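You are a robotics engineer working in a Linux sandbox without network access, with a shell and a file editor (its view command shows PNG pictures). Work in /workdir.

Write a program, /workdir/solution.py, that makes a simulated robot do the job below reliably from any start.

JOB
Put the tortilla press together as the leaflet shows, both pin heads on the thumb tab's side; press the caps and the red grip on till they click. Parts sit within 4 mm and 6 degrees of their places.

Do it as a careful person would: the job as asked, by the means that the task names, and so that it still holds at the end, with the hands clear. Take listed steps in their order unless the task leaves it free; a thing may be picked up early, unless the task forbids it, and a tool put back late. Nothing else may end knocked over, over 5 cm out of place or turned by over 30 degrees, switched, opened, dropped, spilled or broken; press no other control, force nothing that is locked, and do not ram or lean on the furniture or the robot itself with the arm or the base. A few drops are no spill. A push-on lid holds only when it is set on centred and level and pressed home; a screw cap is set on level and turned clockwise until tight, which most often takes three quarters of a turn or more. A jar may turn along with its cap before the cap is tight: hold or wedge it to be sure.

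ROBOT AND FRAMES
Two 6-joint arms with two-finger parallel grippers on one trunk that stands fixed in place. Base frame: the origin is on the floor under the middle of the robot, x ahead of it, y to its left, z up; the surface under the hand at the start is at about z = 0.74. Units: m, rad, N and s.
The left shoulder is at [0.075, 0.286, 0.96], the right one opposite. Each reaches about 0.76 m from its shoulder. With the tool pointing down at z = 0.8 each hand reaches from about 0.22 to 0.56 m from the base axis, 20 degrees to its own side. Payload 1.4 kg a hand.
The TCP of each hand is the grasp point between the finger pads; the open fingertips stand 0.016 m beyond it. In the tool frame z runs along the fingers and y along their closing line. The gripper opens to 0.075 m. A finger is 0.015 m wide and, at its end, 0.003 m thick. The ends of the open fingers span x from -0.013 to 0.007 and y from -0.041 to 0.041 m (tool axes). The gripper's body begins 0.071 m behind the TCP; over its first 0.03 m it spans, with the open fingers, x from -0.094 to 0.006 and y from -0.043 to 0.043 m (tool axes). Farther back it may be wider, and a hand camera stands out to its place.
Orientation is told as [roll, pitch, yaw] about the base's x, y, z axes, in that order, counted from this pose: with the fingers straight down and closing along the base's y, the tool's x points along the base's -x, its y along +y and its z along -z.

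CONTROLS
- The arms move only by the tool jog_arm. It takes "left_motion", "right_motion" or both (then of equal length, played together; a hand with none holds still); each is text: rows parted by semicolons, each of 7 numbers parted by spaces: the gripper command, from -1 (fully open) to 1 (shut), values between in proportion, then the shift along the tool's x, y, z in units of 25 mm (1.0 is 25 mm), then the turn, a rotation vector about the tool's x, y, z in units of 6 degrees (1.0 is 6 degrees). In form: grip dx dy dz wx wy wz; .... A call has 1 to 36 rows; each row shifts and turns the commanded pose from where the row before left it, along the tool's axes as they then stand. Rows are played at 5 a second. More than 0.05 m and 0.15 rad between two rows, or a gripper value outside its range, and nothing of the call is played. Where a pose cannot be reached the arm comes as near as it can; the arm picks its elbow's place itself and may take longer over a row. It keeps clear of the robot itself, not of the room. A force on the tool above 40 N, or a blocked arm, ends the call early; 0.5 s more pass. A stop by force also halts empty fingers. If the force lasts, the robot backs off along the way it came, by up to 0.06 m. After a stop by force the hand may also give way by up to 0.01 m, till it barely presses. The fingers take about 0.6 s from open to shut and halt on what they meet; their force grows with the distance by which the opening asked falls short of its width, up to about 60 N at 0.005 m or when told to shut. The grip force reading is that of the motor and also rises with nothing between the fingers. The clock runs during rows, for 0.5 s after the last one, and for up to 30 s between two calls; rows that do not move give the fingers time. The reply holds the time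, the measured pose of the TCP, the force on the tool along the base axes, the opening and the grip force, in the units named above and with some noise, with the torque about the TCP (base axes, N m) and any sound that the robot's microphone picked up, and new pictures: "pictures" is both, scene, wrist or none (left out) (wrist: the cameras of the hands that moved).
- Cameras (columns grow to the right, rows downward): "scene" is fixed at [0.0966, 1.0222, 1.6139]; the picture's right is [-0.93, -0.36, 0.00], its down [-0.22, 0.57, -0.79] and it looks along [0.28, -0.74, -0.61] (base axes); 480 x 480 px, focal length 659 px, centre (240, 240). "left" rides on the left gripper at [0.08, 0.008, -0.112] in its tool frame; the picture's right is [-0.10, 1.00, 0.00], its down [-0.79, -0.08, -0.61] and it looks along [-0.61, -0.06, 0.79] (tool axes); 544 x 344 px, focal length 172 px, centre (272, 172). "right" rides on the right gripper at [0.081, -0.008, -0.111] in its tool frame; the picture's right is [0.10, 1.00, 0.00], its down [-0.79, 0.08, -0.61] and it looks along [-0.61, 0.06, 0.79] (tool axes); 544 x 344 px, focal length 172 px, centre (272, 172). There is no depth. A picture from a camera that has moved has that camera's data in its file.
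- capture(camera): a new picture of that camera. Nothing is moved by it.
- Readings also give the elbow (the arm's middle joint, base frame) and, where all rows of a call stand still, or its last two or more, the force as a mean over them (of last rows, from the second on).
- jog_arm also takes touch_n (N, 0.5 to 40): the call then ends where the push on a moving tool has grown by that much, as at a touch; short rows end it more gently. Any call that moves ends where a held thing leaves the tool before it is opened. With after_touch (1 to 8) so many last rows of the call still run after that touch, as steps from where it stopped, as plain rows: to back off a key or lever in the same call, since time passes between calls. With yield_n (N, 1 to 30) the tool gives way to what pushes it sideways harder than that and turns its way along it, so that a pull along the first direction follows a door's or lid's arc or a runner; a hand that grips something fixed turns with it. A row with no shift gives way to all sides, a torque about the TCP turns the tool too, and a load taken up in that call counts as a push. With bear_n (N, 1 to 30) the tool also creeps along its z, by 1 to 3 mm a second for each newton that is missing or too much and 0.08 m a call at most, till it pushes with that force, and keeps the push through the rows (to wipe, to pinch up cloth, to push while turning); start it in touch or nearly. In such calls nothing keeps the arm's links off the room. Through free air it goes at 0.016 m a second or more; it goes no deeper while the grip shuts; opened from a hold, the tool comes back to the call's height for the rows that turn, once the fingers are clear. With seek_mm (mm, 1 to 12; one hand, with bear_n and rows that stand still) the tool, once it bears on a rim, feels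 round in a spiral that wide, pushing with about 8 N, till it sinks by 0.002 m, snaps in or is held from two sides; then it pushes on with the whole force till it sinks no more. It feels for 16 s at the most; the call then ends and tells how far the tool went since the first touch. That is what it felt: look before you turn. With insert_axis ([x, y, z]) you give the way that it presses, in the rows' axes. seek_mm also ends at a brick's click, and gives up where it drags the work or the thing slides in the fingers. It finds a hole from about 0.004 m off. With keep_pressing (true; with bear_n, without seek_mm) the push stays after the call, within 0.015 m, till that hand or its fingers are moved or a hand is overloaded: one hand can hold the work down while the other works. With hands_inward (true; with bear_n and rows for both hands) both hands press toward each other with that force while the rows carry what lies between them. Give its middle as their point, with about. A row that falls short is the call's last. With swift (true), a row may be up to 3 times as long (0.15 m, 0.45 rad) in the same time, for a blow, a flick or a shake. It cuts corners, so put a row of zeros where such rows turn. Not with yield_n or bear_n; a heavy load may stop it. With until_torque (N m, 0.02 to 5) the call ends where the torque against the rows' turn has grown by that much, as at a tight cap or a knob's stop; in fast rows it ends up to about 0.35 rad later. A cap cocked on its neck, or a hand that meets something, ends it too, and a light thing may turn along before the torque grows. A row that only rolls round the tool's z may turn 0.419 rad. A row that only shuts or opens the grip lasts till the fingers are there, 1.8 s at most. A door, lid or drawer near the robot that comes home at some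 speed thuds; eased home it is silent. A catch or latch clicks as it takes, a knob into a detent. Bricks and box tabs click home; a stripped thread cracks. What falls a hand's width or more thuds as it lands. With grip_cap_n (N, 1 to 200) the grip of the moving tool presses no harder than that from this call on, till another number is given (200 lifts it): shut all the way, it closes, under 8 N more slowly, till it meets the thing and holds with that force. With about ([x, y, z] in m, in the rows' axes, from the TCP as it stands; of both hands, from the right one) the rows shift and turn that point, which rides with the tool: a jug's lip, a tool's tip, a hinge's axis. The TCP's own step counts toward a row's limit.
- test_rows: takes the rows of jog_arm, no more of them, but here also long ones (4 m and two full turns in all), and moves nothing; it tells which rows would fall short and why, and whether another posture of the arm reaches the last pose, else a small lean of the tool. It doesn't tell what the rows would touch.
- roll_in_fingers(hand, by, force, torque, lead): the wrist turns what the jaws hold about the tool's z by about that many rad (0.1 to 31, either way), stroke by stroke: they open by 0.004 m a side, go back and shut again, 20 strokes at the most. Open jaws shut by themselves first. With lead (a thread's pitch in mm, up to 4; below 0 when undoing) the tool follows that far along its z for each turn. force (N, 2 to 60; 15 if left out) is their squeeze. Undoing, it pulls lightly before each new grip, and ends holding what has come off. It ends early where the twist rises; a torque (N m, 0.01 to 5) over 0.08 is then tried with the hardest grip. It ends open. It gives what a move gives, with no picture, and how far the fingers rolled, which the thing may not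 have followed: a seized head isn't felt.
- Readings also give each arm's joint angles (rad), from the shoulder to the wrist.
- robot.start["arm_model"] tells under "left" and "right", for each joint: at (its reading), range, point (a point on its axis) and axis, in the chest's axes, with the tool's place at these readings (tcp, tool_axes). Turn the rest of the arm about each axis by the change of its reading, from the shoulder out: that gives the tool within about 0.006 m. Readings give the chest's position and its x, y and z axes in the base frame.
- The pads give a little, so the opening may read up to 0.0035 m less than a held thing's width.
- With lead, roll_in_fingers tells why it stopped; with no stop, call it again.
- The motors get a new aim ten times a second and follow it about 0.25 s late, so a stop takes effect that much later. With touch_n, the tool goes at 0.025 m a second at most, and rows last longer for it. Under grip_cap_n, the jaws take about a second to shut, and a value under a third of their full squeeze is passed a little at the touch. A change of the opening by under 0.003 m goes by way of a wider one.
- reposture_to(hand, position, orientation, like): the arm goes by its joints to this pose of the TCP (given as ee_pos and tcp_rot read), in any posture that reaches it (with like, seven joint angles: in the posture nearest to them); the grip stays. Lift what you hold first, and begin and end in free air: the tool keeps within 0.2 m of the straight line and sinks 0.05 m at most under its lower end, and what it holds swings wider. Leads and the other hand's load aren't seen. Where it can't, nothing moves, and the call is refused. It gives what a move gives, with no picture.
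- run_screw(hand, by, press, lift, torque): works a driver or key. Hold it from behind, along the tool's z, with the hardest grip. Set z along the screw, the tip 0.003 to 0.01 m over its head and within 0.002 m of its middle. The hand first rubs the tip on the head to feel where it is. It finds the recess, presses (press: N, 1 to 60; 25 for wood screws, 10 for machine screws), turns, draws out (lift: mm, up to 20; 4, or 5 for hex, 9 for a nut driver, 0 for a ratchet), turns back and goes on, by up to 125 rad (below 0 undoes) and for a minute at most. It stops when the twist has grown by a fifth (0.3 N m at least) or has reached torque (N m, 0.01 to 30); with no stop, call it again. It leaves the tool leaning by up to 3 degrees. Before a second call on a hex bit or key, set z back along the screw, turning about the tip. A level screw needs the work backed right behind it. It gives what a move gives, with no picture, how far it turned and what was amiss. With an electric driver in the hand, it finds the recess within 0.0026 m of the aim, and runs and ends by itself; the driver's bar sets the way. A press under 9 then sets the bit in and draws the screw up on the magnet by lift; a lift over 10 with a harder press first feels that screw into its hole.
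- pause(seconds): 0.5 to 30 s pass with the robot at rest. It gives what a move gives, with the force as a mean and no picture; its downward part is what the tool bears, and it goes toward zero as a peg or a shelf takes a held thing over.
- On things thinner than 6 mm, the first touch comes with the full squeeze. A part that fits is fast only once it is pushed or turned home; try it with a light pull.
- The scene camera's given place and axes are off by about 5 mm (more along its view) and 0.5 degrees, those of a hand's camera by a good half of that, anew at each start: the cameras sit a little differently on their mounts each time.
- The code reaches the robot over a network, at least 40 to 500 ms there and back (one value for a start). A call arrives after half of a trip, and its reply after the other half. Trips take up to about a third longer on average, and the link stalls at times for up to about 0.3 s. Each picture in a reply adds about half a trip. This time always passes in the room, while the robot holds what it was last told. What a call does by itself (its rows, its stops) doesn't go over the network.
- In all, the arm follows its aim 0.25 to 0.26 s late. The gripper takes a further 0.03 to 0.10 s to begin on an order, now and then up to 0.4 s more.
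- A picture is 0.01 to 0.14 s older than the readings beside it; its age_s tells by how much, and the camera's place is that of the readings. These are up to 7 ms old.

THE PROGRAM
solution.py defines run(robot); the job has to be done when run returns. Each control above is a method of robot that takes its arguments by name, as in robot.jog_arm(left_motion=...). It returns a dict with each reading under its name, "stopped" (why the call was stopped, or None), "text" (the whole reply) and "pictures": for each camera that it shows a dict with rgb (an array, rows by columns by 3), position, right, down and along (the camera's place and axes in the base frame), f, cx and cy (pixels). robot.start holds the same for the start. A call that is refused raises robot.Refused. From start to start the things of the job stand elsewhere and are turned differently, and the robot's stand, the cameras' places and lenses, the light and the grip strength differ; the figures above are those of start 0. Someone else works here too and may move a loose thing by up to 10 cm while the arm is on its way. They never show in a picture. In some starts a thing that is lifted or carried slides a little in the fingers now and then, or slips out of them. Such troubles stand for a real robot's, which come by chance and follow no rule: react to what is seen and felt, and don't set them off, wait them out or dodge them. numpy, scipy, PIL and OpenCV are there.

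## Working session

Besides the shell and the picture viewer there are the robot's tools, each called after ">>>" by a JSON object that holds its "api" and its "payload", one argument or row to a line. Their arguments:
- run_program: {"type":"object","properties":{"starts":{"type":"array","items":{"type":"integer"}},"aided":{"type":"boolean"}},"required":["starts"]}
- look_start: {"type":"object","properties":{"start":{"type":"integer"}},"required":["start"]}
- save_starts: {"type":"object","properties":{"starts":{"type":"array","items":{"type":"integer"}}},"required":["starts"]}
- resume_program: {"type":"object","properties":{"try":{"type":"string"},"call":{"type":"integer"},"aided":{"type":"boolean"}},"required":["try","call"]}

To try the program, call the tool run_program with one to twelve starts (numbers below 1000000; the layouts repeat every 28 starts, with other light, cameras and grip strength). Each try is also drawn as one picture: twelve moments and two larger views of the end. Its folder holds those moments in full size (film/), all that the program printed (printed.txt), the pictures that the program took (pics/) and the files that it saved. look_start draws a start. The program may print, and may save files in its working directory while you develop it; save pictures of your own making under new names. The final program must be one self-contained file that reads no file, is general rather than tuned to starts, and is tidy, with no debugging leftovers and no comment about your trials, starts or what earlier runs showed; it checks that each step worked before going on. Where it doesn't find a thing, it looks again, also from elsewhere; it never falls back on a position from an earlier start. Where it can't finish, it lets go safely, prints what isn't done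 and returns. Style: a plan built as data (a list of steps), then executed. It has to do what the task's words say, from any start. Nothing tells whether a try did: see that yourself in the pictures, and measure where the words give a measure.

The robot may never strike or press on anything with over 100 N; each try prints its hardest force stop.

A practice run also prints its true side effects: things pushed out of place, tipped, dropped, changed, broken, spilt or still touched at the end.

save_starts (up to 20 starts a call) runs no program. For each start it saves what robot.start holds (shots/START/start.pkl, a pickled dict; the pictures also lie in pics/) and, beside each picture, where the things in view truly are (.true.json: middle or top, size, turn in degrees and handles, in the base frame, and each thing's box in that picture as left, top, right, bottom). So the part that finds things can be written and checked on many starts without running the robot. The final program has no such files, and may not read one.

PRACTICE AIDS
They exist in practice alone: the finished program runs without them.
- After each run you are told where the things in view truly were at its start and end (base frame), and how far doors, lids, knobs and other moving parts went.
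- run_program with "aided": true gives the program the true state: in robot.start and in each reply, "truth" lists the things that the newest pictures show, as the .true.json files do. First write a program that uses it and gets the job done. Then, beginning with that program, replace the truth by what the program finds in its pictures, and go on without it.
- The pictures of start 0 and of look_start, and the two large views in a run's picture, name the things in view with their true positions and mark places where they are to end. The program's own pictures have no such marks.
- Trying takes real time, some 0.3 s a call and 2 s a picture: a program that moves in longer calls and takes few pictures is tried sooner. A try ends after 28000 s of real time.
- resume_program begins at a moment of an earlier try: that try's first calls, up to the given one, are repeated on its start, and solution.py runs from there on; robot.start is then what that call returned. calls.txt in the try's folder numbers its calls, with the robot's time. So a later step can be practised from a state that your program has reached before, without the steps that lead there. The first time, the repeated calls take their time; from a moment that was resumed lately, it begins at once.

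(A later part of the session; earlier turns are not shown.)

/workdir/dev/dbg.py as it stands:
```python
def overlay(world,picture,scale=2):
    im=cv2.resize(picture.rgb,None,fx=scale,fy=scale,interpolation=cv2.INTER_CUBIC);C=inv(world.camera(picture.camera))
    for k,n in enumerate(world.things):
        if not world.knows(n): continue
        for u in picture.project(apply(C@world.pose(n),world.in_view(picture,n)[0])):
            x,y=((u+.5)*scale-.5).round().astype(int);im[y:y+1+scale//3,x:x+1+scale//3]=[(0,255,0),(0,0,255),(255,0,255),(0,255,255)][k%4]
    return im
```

```bash
cd /workdir && cat src/p4_job.py src/p5_run.py
```

```text
# ---------------------------------------------------------------- the press

THINGS = {"base": "base", "lid": "lid", "lever": "lever", "far pin": "pin", "near pin": "pin",
          "far cap": "cap", "near cap": "cap", "grip": "grip"}

# Heights (mm over the table) of each kind of part on its board.
HEIGHTS = {"base": 0, "lid": 15.5, "lever": 27, "pin": 16.7, "cap": 17, "grip": 19}

# Where each part ends, in the base's frame.
PLACES = {"lid": mm(0.3, 0, 20.1), "lever": mm(PIVOT[0], 0, PIVOT[1]),
          "grip": mm(PIVOT[0] + 140.2, 0, PIVOT[1] - 1.2) @ degrees(z=-90)}
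for end, (hole_x, hole_z) in (("far", HINGE), ("near", PIVOT)):
    PLACES[end + " pin"], PLACES[end + " cap"] = mm(hole_x, -EAR_OUT - 12, hole_z), mm(hole_x, EAR_OUT, hole_z)

# How a small part goes on: the sense along its y, its leading point, and how far (mm) before its place it meets.
Way = namedtuple("Way", "sense point depth")
WAYS = {"pin": Way(1, (0, 87 * MM, 0), 75), "cap": Way(-1, (0, 0, 0), 13.5), "grip": Way(-1, (0, 0, 0), 54.2)}

# A knuckle: the middle of its underside and its hole (in the part's frame), how deep it lies in the fork, at
# which x it comes down (the lid's has to clear a stop), and from where the right hand watches.
Knuckle = namedtuple("Knuckle", "foot hole depth x view")
KNUCKLES = {"lid": Knuckle(mm(97, 0, 0), mm(97.2, 0, 9.9), 24.6, -3, tool_at(140, -140, 80, 0, -20, 0)),
            "lever": Knuckle(mm(0, 0, -11), mm(), 25.8, 0, tool_at(85, -121, 72, 15, 0, 32))}

Misfit = namedtuple("Misfit", "x y z roll pitch yaw")  # mm and degrees

# From where the left hand watches a part that the right hand puts on.
VIEWS = {"far pin": tool_at(75, 70, 85, 10, -50, 5), "near pin": tool_at(50, -53, 101, 0, -55, -90),
         "grip": tool_at(140, 90, 85, 0, -45, -90)}

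# A grasp: the hand, its poses on the level part and the angles by which it may lean round a round part (the
# first in reach are taken), the opening before and with the part (mm), and the part's weight (N).
Grasp = namedtuple("Grasp", "hand poses leans opening width weight")
GRASPS = {
    "base": Grasp("left", [tool_at(-97, 0, 64, 0, -15, 0)], [0], 75, 61.5, 0),
    "lid": Grasp("left", [tool_at(8, 0, 27, 0, pitch, 0) for pitch in (-15, -20, -25)], [0], 36, 15.5, 5.5),
    "lever": Grasp("left", [tool_at(65, 0, 9.5, 0, pitch, 0) for pitch in (-12, -18)], [0], 36, 15, 1.7),
    "pin": Grasp("right", [tool_at(0, 27, 0, 0, -25, 90) @ mm(z=-10)], [0, 8, 16], 26, 7, 0),
    "cap": Grasp("right", [tool_at(0, 7.5, 0, 0, pitch, 0) @ mm(z=-10) for pitch in (-20, -28)], [0], 32, 15, 0),
    "cap's sides": Grasp("left", [tool_at(0, 18.5, 10.5, 0, -33, -90)], [0], 36, 17, 0),
    "grip": Grasp("right", [tool_at(0, 10, 0, 0, -20, 90) @ mm(z=-11)], [10, 15, 20, 25, 30], 40, 21, 0),
}

FINGERTIPS = np.array([0, 0, 16 * MM])
ON_PIN_HEAD = tool_at(0, -17, 6, 0, -42, 90)
HAND_OVER = mm(22, 45, 36.4)  # between two ribs of the lid, where a cap cannot roll away
WORK_X = 0.345  # where both hands reach every hole of the base
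PARKED = {hand: tool_at(300, 430 * SIDE[hand], 930, 0, -15, 0) for hand in HANDS}
LOOKOUTS = [(460, 220, -10), (440, 60, -10), (300, 150, 0), (420, 380, -10), (290, 350, 0)]  # x, y to its side, pitch

ON_TABLE = spread_of(4, 4, 0.2, 0.05, 0.05, 2)
ON_BOARD = spread_of(3, 3, 0.4, 0.2, 0.2, 4)
IN_FINGERS = spread_of(1.5, 0, 1.5, 0, 2.5, 0)  # in the tool's axes
ACROSS_FINGERS = spread_of(0, 0.5, 0, 0.25, 0, 0.25)
IN_FORK = spread_of(1.5, 0.8, 0.5, 0.4, 0.4, 1.2)
ON_AXIS = spread_of(0.3, 1.5, 0.3, 0.4, 0, 0.4)


def other(hand):
    return HANDS[hand == "left"]


def short_of(name, way):
    """A small part's pose in the base's frame, so many mm before its place."""
    return PLACES[name] @ mm(y=-WAYS[THINGS[name]].sense * way)


class Job(Rig):
    """The steps of the job. Each one begins from whatever state an earlier attempt has left."""

    def __init__(self, robot):
        super().__init__(robot, THINGS)
        self.ways_out, self.last_places = {}, {}

    # ---- what is known

    def on_base(self, T):
        return self.world.pose("base") @ T

    def holder(self, name):
        return next((hand for hand, (held, _) in self.held.items() if held == name), None)

    def is_on_base(self, name):
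        return self.world.frames[name].known and self.world.frames[name].parent == "base"

    def carrying(self, name, T):
        """The pose of the hand that holds a part at a pose in the base's frame."""
        return self.on_base(T) @ inv(self.world.pose(name, self.holder(name)))

    def way_left(self, name):
        """How many mm a small part still has to go."""
        return -WAYS[THINGS[name]].sense * (inv(PLACES[name]) @ self.world.pose(name, "base"))[1, 3] / MM

    def misfit(self, name):
        """How a knuckle's hole lies off its place in the fork."""
        hole = KNUCKLES[name].hole
        return Misfit(*twist_of(inv(PLACES[name] @ hole) @ self.world.pose(name, "base") @ hole) / np.repeat([MM, DEG], 3))

    # ---- finding

    def forget(self, name):
        self.last_places[name], self.world.frames[name].known = self.world.pose(name), False

    def search(self, hand, names):
        """Looks for parts in one picture."""
        picture = self.picture(hand)
        if self.arms[hand].gap > 0.07:
            self.calibrate(picture)
        self.world.fit([picture], THINGS)
        for name in names:
            kind, last = THINGS[name], self.last_places.get(name)
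            span = 30 if last is None else 84 if kind in ("cap", "grip") else 180
            yaws = np.arange(-span, span + 1, 6) * DEG + (0 if last is None else heading(last))
            self.world.find(picture, name, TABLE + HEIGHTS[kind] * MM, yaws, 0.23 if kind in WAYS else 0.3,
                            ON_TABLE if kind == "base" else ON_BOARD)

    def locate(self, name):
        """Looks for a part whose place is not known, from one lookout after the other."""
        lookouts = [(hand, tool_at(x, y * SIDE[hand], 960, 0, pitch, 0)) for x, y, pitch in LOOKOUTS for hand in HANDS]
        near = self.last_places.get(name, mm(520, 150 * SIDE[GRASPS[THINGS[name]].hand], 0))
        lookouts.sort(key=lambda item: norm((item[1] - near)[:2, 3] + [0.05, 0]) + (item[0] in self.held))
        for hand, lookout in lookouts:
            if self.world.knows(name):
                break
            self.park(other(hand))
            self.travel(hand, lookout)
            self.search(hand, [name])
        if not self.world.knows(name):
            raise Trouble(f"the {name} is not to be found")

    def survey(self):
        x, y, pitch = LOOKOUTS[0]
        for hand in sorted(HANDS, key=lambda hand: -SIDE[hand] * self.world.pose(hand)[1, 3]):
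            self.reposture(hand, tool_at(x, y * SIDE[hand], 960, 0, pitch, 0))
        for hand in HANDS:
            self.search(hand, [name for name, kind in THINGS.items()
                               if not self.world.knows(name) and (name == "base" or GRASPS[kind].hand == hand)])

    # ---- taking and leaving

    def park(self, hand):
        if self.miss(hand, PARKED[hand]) > 60:
            self.travel(hand, PARKED[hand])
            if hand not in self.held:
                self.reposture(hand, PARKED[hand])

    def grasp(self, name, grasp):
        """Shuts the fingers on a part where it lies."""
        hand, world = grasp.hand, self.world
        self.locate(name)
        for lean, hold in ((degrees(y=-angle), T) for T in grasp.poses for angle in grasp.leans):
            if all(self.joints_for(hand, mm(10, 0, z) @ levelled(world.pose(name)) @ lean @ hold) is not None for z in (0, 70)):
                break
        else:
            raise Trouble(f"the {name} is out of reach")

        def target(height):
            return lambda: mm(z=height) @ levelled(world.pose(name)) @ lean @ hold

        def look():
            self.look([hand], name)

        self.travel(hand, target(70)())
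        self.open_to(hand, grasp.opening)
        world.loosen(name, world.frames[name].freedom)
        look()
        self.steer(hand, target(35 if name == "base" else 24), look, 3.5, rounds=2)
        if self.steer(hand, target(0), look, 3 if name == "base" else 1.7, step=6, rounds=2) > 4.5:
            raise Trouble(f"the fingers do not get round the {name}")
        before = world.pose(hand)
        self.open_to(hand, 0)
        if abs(self.arms[hand].gap / MM - grasp.width) > 3.5:
            self.open_to(hand, grasp.opening)
            raise Trouble(f"the {name} is not between the fingers")
        # The flat fingers centre the part and turn it into their plane; within that plane it stays as it lay.
        in_hand = twist(twist_of(inv(before) @ target(0)()) * [1, 0, 1, 0, 1, 0]) @ inv(hold)
        at_pads = adjoint(inv(in_hand) @ mm(z=10))
        at_pads[4] *= THINGS[name] not in WAYS
        world.put(name, world.pose(hand) @ in_hand, at_pads @ IN_FINGERS, hand)
        world.loosen(name, at_pads @ ACROSS_FINGERS)
        self.held[hand] = name, self.arms[hand].gap
        self.relax(hand)
        look()

    def bear(self, hand, weight):
        """Lets a relaxed hand take up so much (N) of the weight of what it holds."""
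        arm = self.arms[hand]
        arm.weight, arm.weight_point = weight, apply(inv(self.world.pose(hand)), self.world.middle(self.held[hand][0]))
        self.lean(hand, weight * UP, arm.weight_point)

    def pick(self, name, grasp):
        """Takes a part up, unless it is in that hand already."""
        hand, world = grasp.hand, self.world
        if self.holder(name) == hand:
            return
        self.grasp(name, grasp)
        if grasp.weight:
            self.bear(hand, grasp.weight)
        self.glide(hand, mm(z=60) @ world.pose(hand), step=8)
        world.loosen(name, 0.6 * world.frames[name].freedom)
        self.look([hand], name)

    def release(self, name, opening, T, spread, parent=None):
        """Lets go of a part, which is taken to lie at this pose from then on."""
        hand = self.holder(name)
        self.relax(hand)
        del self.held[hand]
        self.world.put(name, T, spread, parent)
        self.open_to(hand, opening)

    def withdraw(self, hand):
        """Takes a hand back along the way that it came in, and up."""
        if hand in self.ways_out:
            self.glide(hand, shift(*self.ways_out.pop(hand)) @ self.world.pose(hand), step=6, push=2)
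        self.glide(hand, self.above(hand, self.world.pose(hand)))

    def bring(self, name, T, look, tolerance, point=(0, 0, 0), **options):
        """Steers a held part to a pose in the base's frame, minding this point of it most."""
        hand = self.holder(name)
        return self.steer(hand, lambda: self.carrying(name, T), look, tolerance,
                          apply(self.world.pose(name, hand), point), **options)

    def feed_part(self, name, end, enough, hands):
        """Lines a held small part up before its hole or shaft, and slides it on till `end` mm are left."""
        hand, way, world = self.holder(name), WAYS[THINGS[name]], self.world

        def look():
            self.look(hands, name, "base")

        def look_in_touch():
            world.loosen(name, 0.15 * world.frames[name].freedom)
            world.loosen("base", 0.1 * ON_TABLE)
            look()

        world.loosen(name, 0.6 * world.frames[name].freedom)
        look()
        self.bring(name, short_of(name, way.depth + 10), look, 1.8, way.point, step=6, rounds=2)
        self.ways_out[hand] = (self.on_base(short_of(name, way.depth + 15)) - self.on_base(short_of(name, end)))[:3, 3]
        point = apply(world.pose(name, hand), way.point)
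        self.feed(hand, lambda left: self.carrying(name, short_of(name, left)), point, way.depth, end, look_in_touch)
        if self.way_left(name) > enough:
            raise Trouble(f"the {name} sticks {self.way_left(name):.0f} mm before its place")

    def press_home(self, name, against=None):
        """Presses a held part on harder and harder until it clicks; the other hand may press back as hard."""
        hand, clicks = self.holder(name), self.clicks
        axis = self.on_base(PLACES[name])[:3, 1] * WAYS[THINGS[name]].sense
        for _ in range(8):
            if against:
                self.lean(against, -1.5 * axis, FINGERTIPS)
            self.lean(hand, 1.5 * axis, self.world.pose(name, hand)[:3, 3])
            if self.clicks > clicks:
                return
        raise Trouble(f"the {name} does not click")

    # ---- the steps

    def draw_base(self):
        """Slides the base, held by its tall fork, to where both hands reach all of it."""
        world = self.world
        self.locate("base")
        start = world.pose("base")
        goal = shift(WORK_X, np.clip(0, start[1, 3] - 0.04, start[1, 3] + 0.04), TABLE)
        if norm(twist_of(inv(goal) @ start) * [1, 0.3, 0, 0, 0, 0.2]) < 0.022:
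            return
        self.park("right")
        if not self.holder("base"):
            self.grasp("base", GRASPS["base"])
        for _ in range(4):
            self.glide("left", goal @ inv(world.pose("base", "left")), step=10, push=10)
            if self.miss("left", goal @ inv(world.pose("base", "left")), world.pose("base", "left")[:3, 3]) < 10:
                break
        T = world.pose("base")
        self.release("base", 75, shift(T[0, 3], T[1, 3], TABLE) @ spin(z=heading(T)), ON_TABLE)
        world.loosen("base", 1.5 * ON_TABLE)
        world.loosen("left", World.HAND_SPREAD)
        self.withdraw("left")
        self.look(["left"], "base")

    def enter_fork(self, name):
        """Brings the knuckle of the lid or the lever down between the cheeks of its fork."""
        knuckle, world = KNUCKLES[name], self.world

        def place(y, z, roll=0):
            return PLACES[name] @ knuckle.foot @ mm(knuckle.x, y, knuckle.depth + z) @ degrees(x=roll) @ inv(knuckle.foot)

        def look():
            self.look(HANDS, name, "base")

        self.travel("left", self.carrying(name, place(0, 40)))
        world.loosen(name, 0.6 * world.frames[name].freedom)
        look()
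        # The knuckle has under a millimetre to spare: rolled, one corner enters first and slides to the fork's cheek.
        self.bring(name, place(5, 12, 10), look, 1.7, knuckle.hole[:3, 3], step=6)
        for y, z, roll in ((5, -2.6, 10), (-2, -3.6, 10), (-1, -13, 0)):
            self.glide("left", self.carrying(name, place(y, z, roll)), step=3)
            look()
        if self.misfit(name).z > knuckle.depth - 6:
            raise Trouble(f"the {name}'s knuckle rests on the fork")

    def line_up(self, name):
        """Lowers a knuckle in its fork till the part rests, and slides it till the holes are in line."""
        knuckle, world = KNUCKLES[name], self.world

        def look():
            world.catch_up()
            world.assume((adjoint(inv(knuckle.hole)) @ world.relative_sway(name, "base"))[1], self.misfit(name).y * MM, 0.6 * MM)
            self.look(HANDS, name, "base")
            return self.misfit(name)

        def place(x, y, z, roll=0.0, pitch=0.0):
            return self.carrying(name, PLACES[name] @ knuckle.hole @ mm(x, y, z) @ degrees(roll, pitch) @ inv(knuckle.hole))

        off, point = self.misfit(name), apply(world.pose(name, "left"), knuckle.hole[:3, 3])
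        for _ in range(3):
            if off.z < 3:
                break
            if off.x > knuckle.x + 2:
                self.trim("left", place(knuckle.x, 0, max(off.z, 9)), 1.2, point)
            self.glide("left", place(knuckle.x, 0, -3), step=2.5)
            off = look()
        self.relax("left")
        self.bear("left", 0.7 * GRASPS[name].weight)
        for k in range(8):
            off = look()
            if off.z > 3 or abs(off.x) < 0.6 + 0.05 * k and abs(off.yaw) < 0.5 + 0.05 * k:
                break
            self.trim("left", place(0, off.y, off.z, off.roll, off.pitch), 0.4, point, nudges=3)

    def seat(self, name):
        """Lays the lid or the lever down with its knuckle in its fork and the holes in line."""
        knuckle, world, grasp = KNUCKLES[name], self.world, GRASPS[name]
        if self.is_on_base(name) and self.misfit(name).z < 3 and abs(self.misfit(name).y) < 4:
            self.grasp(name, grasp)
        else:
            self.pick(name, grasp)
        self.locate("base")
        self.travel("right", self.on_base(knuckle.view))
        self.look(["right"], "base")
        if norm(self.misfit(name)[:3]) > 12:
            self.enter_fork(name)
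        self.line_up(name)
        self.release(name, grasp.opening, world.pose(name), IN_FORK, "base")
        self.withdraw("left")
        self.look(HANDS, name, "base")
        off = self.misfit(name)
        if abs(off.x) > 1.3 or abs(off.z) > 2.5 or abs(off.yaw) > 1.2:
            raise Trouble(f"the {name}'s hole is not in line with the fork's")

    def watch_from(self, view):
        self.open_to("left", 0)
        self.travel("left", self.on_base(view))
        self.look(["left"], "base")

    def push_pin(self, pin):
        """Pushes a pin home with the right hand's fingertips, which stay on its head."""
        world = self.world

        def line(way):
            return self.on_base(short_of(pin, way)) @ ON_PIN_HEAD

        def look():
            self.look(HANDS, pin, "base")

        def look_in_touch():
            ahead = (inv(line(0)) @ world.pose("right"))[:3, 3] @ ON_PIN_HEAD[1, :3] / MM
            world.put(pin, self.on_base(short_of(pin, max(0, min(self.way_left(pin), -ahead)))), ON_AXIS, "base")
            world.loosen("base", 0.2 * ON_TABLE)
            look()

        self.ways_out["right"] = -0.02 * self.on_base(PLACES[pin])[:3, 1]
        self.steer("right", lambda: line(self.way_left(pin) + 6), look, 1.3, FINGERTIPS, rounds=2)
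        self.feed("right", line, FINGERTIPS, np.inf, -0.5, look_in_touch)
        if self.way_left(pin) > 2:
            raise Trouble(f"the {pin} sticks {self.way_left(pin):.0f} mm before its place")

    def face_pin(self, pin):
        """Brings the right hand's nearly shut fingers behind a pin's head."""
        self.open_to("right", 4)
        self.travel("right", mm(z=30) @ self.on_base(short_of(pin, self.way_left(pin) + 25)) @ ON_PIN_HEAD)
        self.look(["right"], "base")

    def fit_pin(self, pin):
        """Slides a pin half way in by its shaft, then pushes it home by its head."""
        if not self.is_on_base(pin):
            self.pick(pin, GRASPS["pin"])
        self.locate("base")
        self.watch_from(VIEWS[pin])
        if self.holder(pin):
            self.travel("right", self.carrying(pin, mm(z=20) @ short_of(pin, 92)))
            self.feed_part(pin, 37, 54, HANDS)
            self.release(pin, 34, self.on_base(short_of(pin, self.way_left(pin))), ON_AXIS, "base")
            self.ways_out.pop("right")
            self.glide("right", self.on_base(short_of(pin, self.way_left(pin) + 14)) @ ON_PIN_HEAD, step=8)
            self.look(HANDS, pin, "base")
            self.open_to("right", 4)
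        else:
            self.face_pin(pin)
        self.push_pin(pin)
        self.relax("right")
        self.withdraw("right")

    def hand_over(self, cap):
        """The right hand lays a cap on the lid, where the left hand reaches it."""
        def look():
            self.look(["right"], cap, "base")

        self.park("left")
        self.pick(cap, GRASPS["cap"])
        self.locate("base")
        self.travel("right", self.carrying(cap, mm(z=60) @ HAND_OVER))
        look()
        self.bring(cap, mm(z=12) @ HAND_OVER, look, 2, rounds=2)
        self.glide("right", self.carrying(cap, mm(z=-2) @ HAND_OVER), step=3)
        look()
        T = self.world.pose(cap, "base")
        self.release(cap, 32, self.on_base(levelled(shift(z=HAND_OVER[2, 3] - T[2, 3]) @ T)), spread_of(3, 3, 0.3, 0.1, 0, 4))
        self.withdraw("right")
        look()

    def fit_cap(self, cap, pin):
        """The left hand presses a cap on while the right hand backs the pin's head."""
        if self.holder(cap) != "left":
            self.locate(cap)
            if self.holder(cap) or norm(self.world.pose(cap, "base")[:2, 3] - HAND_OVER[:2, 3]) > 0.04:
                self.hand_over(cap)
            self.park("right")
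            self.pick(cap, GRASPS["cap's sides"])
        self.locate("base")
        self.travel("left", self.carrying(cap, mm(z=20) @ short_of(cap, 40)))
        self.look(["left"], cap, "base")
        self.face_pin(pin)
        self.push_pin(pin)
        clicks = self.clicks
        self.feed_part(cap, 4, 8, ["left"])
        if self.clicks == clicks:
            self.press_home(cap, against="right")
        self.relax("left")
        self.relax("right")
        self.release(cap, 36, self.on_base(PLACES[cap]), ON_AXIS, "base")
        for hand in HANDS:
            self.withdraw(hand)
        self.look(["left"], cap, "base")
        if self.way_left(cap) > 3:
            raise Trouble(f"the {cap} is not on its pin")

    def fit_grip(self):
        """Pushes the red grip on to the lever's round end."""
        self.park("left")
        self.pick("grip", GRASPS["grip"])
        self.locate("base")
        self.watch_from(VIEWS["grip"])
        self.travel("right", self.carrying("grip", mm(z=25) @ short_of("grip", 72)))
        clicks = self.clicks
        self.feed_part("grip", 4, 10, HANDS)
        if self.clicks == clicks:
            self.press_home("grip")
        self.release("grip", 40, self.on_base(PLACES["grip"]), ON_AXIS, "base")
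        self.ways_out.pop("right")
        self.withdraw("right")
        self.look(HANDS, "grip", "base")
        if self.way_left("grip") > 3:
            raise Trouble("the grip is not on the lever")

    def clear_hands(self):
        for hand in HANDS:
            self.park(hand)

    # ---- when something went wrong

    def recover(self, trouble):
        """Brings both hands out into free air and drops what is no longer known."""
        if isinstance(trouble, Slipped):
            del self.held[trouble.hand]
            self.forget(trouble.name)
            self.relax(trouble.hand)
        if isinstance(trouble, NotSeen) and not self.holder(trouble.name) and not self.is_on_base(trouble.name):
            self.forget(trouble.name)
        for hand in HANDS:
            if hand in self.ways_out:
                self.relax(hand)
            if self.holder("base") != hand:
                self.withdraw(hand)


PLAN = [
    ("find the parts", Job.survey),
    ("draw the base within reach", Job.draw_base),
    ("lay the lid into the low fork", Job.seat, "lid"),
    ("push the far pin through from the thumb tab's side", Job.fit_pin, "far pin"),
    ("press the far cap on", Job.fit_cap, "far cap", "far pin"),
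    ("lay the lever into the tall fork", Job.seat, "lever"),
    ("push the near pin through from the thumb tab's side", Job.fit_pin, "near pin"),
    ("press the near cap on", Job.fit_cap, "near cap", "near pin"),
    ("press the red grip on", Job.fit_grip),
    ("take the hands clear", Job.clear_hands),
]
ATTEMPTS = 5


def carry_out(job, title, action, *arguments):
    """Does one step, with a recovery before each new attempt; tells whether it is done."""
    trouble = None
    for _ in range(ATTEMPTS):
        try:
            if trouble:
                job.recover(trouble)
            action(job, *arguments)
            return True
        except (Trouble, job.robot.Refused) as error:
            trouble = error
            print(f"{title}: {trouble}")
    return False


def run(robot):
    job = Job(robot)
    for k, step in enumerate(PLAN):
        if not carry_out(job, *step):
            print("Not done: " + "; ".join(title for title, *_ in PLAN[k:]))
            return
    print("The press is put together.")
```

```bash
cd /workdir && cat dev/hook.py dev/build.py dev/log.sh dev/off.py
```

```text
import pickle,os,json,sys,time,traceback
np.set_printoptions(linewidth=220,suppress=True,precision=1)
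exec(open('/workdir/dev/dbg.py').read())
LOG=open('dev.txt','w',buffering=1)
def say(*a): print(*a,file=LOG)
def show(T): return '%s %s'%(T[:3,3]*1000,np.degrees(Rotation.from_matrix(T[:3,:3]).as_euler('xyz')))
ATTEMPTS=3;T_END=time.time()+2700
CUR=[None];QUIET=[0];START=[None];JOB=[None];SAVE_OV=True
class Counted:
    def __init__(s,robot,n=0): s.r=robot;s.start=robot.start;s.Refused=robot.Refused;s.n=n;s.truth=None
    def __getattr__(s,k):
        def f(**kw):
            if time.time()>T_END: raise SystemExit('time')
            s.n+=1;o=getattr(s.r,k)(**kw);s.last=o
            extra=[l for l in o['text'].split('\n') if l and not l.startswith(('time_s','left_','right_','chest','left joints','right joints'))]
            if k!='capture' and (extra or not QUIET[0]):
                hs=[h for h in HANDS if h+'_motion' in kw or kw.get('hand')==h]
                say(s.n,k[:4],*['%s p%s gap %.1f F%s'%(h[0],np.array(o[h+'_ee_pos'])*1000,o[h+'_finger_gap']*1000,o[h+'_ft_force']) for h in hs],*extra)
            if k=='capture' and 'heard' in o['text']: say(s.n,'capture',o['text'])
            return o
        return f
def logged(self,pictures,r,T0,tag):
    C=[twist_of(inv(T)@self.pose(p.camera)) for T,p in zip(T0,pictures)]
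    def rel(n):
        f=self.frames[n]
        if n in PLACES and self.knows('base') and norm(self.pose(n,'base')[:3,3]-PLACES[n][:3,3])<0.1:
            A=inv(PLACES[n])@self.pose(n,'base')
            if n in KNUCKLES: A=inv(KNUCKLES[n].hole)@A@KNUCKLES[n].hole
            else: p=pose(WAYS[THINGS[n]].point);A=inv(p)@A@p
            return '~'+show(A)+(' H'+show(self.pose(n,f.parent)) if f.parent in HANDS else '')
        return ('H' if f.parent in HANDS else '')+show(self.pose(n,f.parent))
    say('  ',CUR[0].n,tag,*['%s%.1f/%.1f'%(p.camera[0],norm(c[:3])*1000,norm(c[3:])/DEG) for p,c in zip(pictures,C)],' | '.join('%s %s %s'%(n,'/'.join('%.2f'%self.usual.get((p.camera,n),0) for p in pictures) if tag=='look' else q,rel(n)) for n,q in r.items()),'x%d'%NFIT[0])
    rec('look',CUR[0].n,[p.camera for p in pictures],{n:self.pose(n) for n in [*HANDS,*self.things] if n in HANDS or self.knows(n)})
    for picture in pictures*SAVE_OV: os.makedirs('ov',exist_ok=True);cv2.imwrite('ov/%04d_%s.jpg'%(CUR[0].n,picture.camera),overlay(self,picture)[:,:,::-1],[1,85])
_observe=World.observe
NFIT=[0];_fit=World.fit
def fit(self,*a): NFIT[0]+=1;return _fit(self,*a)
World.fit=fit
RECF=open('rec.pkl','wb')
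def rec(*a): pickle.dump(a,RECF);RECF.flush()
_play=Rig.play
def play(self,hand,aims):
    a=self.arms[hand];q0,a0=a.q.copy(),a.aim.copy()
    try: return _play(self,hand,aims)
    finally: rec('play',CUR[0].n,hand,a0,q0,np.array(aims),a.q.copy(),a.reading,a.gap)
Rig.play=play
TIME=[0.]
def observe(self,pictures,wanted):
    NFIT[0]=0;t=time.process_time();T0=[self.pose(p.camera) for p in pictures];r=_observe(self,pictures,wanted);TIME[0]+=time.process_time()-t;logged(self,pictures,r,T0,'look');return r
World.observe=observe
_find=World.find
def find(self,picture,name,*a,**k):
    T0=[self.pose(picture.camera)];r=_find(self,picture,name,*a,**k);logged(self,[picture],{name:r},T0,'find');return r
World.find=find
_trim=Rig.trim
def trim(self,hand,goal,tolerance,point=(0,0,0),**k):
    QUIET[0]=1;n=CUR[0].n;m=self.miss(hand,goal,point)
    try: _trim(self,hand,goal,tolerance,point,**k)
    finally: QUIET[0]=0
    say('   trim %d calls %.1f -> %.1f'%(CUR[0].n-n,m,self.miss(hand,goal,point)),CUR[0].last.get(hand+'_ft_force'))
Rig.trim=trim
def traced(cls,name):
    f=getattr(cls,name)
    def g(self,*a,**k):
        say('>',name,*[x for x in a if isinstance(x,(str,int,float))]);r=f(self,*a,**k)
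        if r is not None and name in('steer','feed'): say("<",name,round(float(r),1))
        return r
    setattr(cls,name,g)
for n in 'enter_fork line_up grasp release withdraw feed press_home push_pin hand_over recover steer park'.split(): traced(Job,n)
def save(g,tag):
    w=g.world
    d=dict(n=g.robot.n,frames={k:{a:b for a,b in f.__dict__.items() if a not in('shape','slot')} for k,f in w.frames.items()},x=w.x,P=w.P,mount=w.mount,seen=w.last_seen,usual=w.usual,arms={h:a.__dict__ for h,a in g.arms.items()},
           job={k:v for k,v in g.__dict__.items() if k not in('robot','world','arms')},start=START[0])
    pickle.dump(d,open('state_%s.pkl'%tag,'wb'));say('== saved',tag,'call',g.robot.n)
def begin(robot,resume=None):
    if not resume:
        START[0]=robot.start;CUR[0]=Counted(robot);return Job(CUR[0])
    d=pickle.load(open(resume,'rb'));c=CUR[0]=Counted(robot,d['n']);now=robot.start;c.start=START[0]=d['start'];g=Job(c);w=g.world
    d['arms']={h:{**a,'motors':a.get('motors',a['q'])} for h,a in d['arms'].items()}
    for k,v in d['frames'].items(): w.frames[k].__dict__.update(v)
    w.x,w.P,w.mount=d['x'],d['P'],d['mount'];g.__dict__.update(d['job'])
    for h in HANDS: g.arms[h].__dict__.update(d['arms'][h])
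    w.last_seen=d['seen'];w.usual=d['usual']
    if 'left_ee_pos' in now: g.take(now)
    else:
        for h in HANDS: g.moved(h)
    return g
_print=print
def print(*a,**k):
    _print(*a,**k)
    if not k: _print('!!',CUR[0].n,*a,file=LOG)
def run(robot):
    job=begin(robot,RESUME);t0=time.time()
    for k,step in list(enumerate(PLAN))[FIRST:LAST]:
        say('=====',k,step[0]);n=job.robot.n
        try: ok=carry_out(job,*step)
        except SystemExit: _print('dev time limit');return
        except Exception: say(traceback.format_exc());raise
        if not ok: print('Not done',k);return
        job.play('left',[job.arms['left'].aim]);save(job,k+1);_print(k,job.robot.n-n,'calls %.0fs (cpu %.0f, fits %.0f)'%(time.time()-t0,time.process_time(),TIME[0]),end='; ')
"""build.py [final] | [first last [resume.pkl]]"""
import sys,glob
a=sys.argv[1:];s=''.join(open(p).read() for p in sorted(glob.glob('/workdir/src/p[1-5]_*.py')))
if a!=['final']:
    s+='\nFIRST,LAST,RESUME=%s,%s,%r\n'%(a[0] if a else 0,a[1] if a else 99,a[2] if a[2:] else None)+open('/workdir/dev/hook.py').read()
open('/workdir/solution.py','w').write(s)
#!/bin/bash
# log.sh run from_step to_step [j]  (j keeps jog lines)
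awk -v a="===== $2 " -v b="===== $3 " 'index($0,b)==1{p=0} index($0,a)==1{p=1} p' /workdir/runs/$1/dev.txt | { if [ -z "$4" ]; then grep -v '^[0-9]* jog_.*\]$'; else cat; fi; } | sed 's/ \+/ /g;s/\[ /[/g;s/ \]/]/g;s/ look / /;s/-0\.\([] ]\)/0\1/g;s/\([0-9]\)\.\([] ]\)/\1\2/g' | { if [ -z "$FULL" ]; then sed 's/| base \([0-9./]*\) \[\([^ ]* [^ ]*\) [^]]*\] \[[^ ]* [^ ]* \([^]]*\)\]/| B \1 \2 \3/'; else cat; fi; } | cut -c1-230
import sys,pickle,json,time,glob,os; sys.path.insert(0,'/workdir/dev')
from mont import mont
exec(''.join(open('/workdir/'+p).read() for p in sorted(glob.glob('src/p[1-4]_*.py',root_dir='/workdir')))+open('/workdir/dev/dbg.py').read())
from geo import true_pose
np.set_printoptions(linewidth=200,suppress=True,precision=2)
def tp(x,y,z,r,p,w): return shift(x,y,z)@tool_turn(r*DEG,p*DEG,w*DEG)
```

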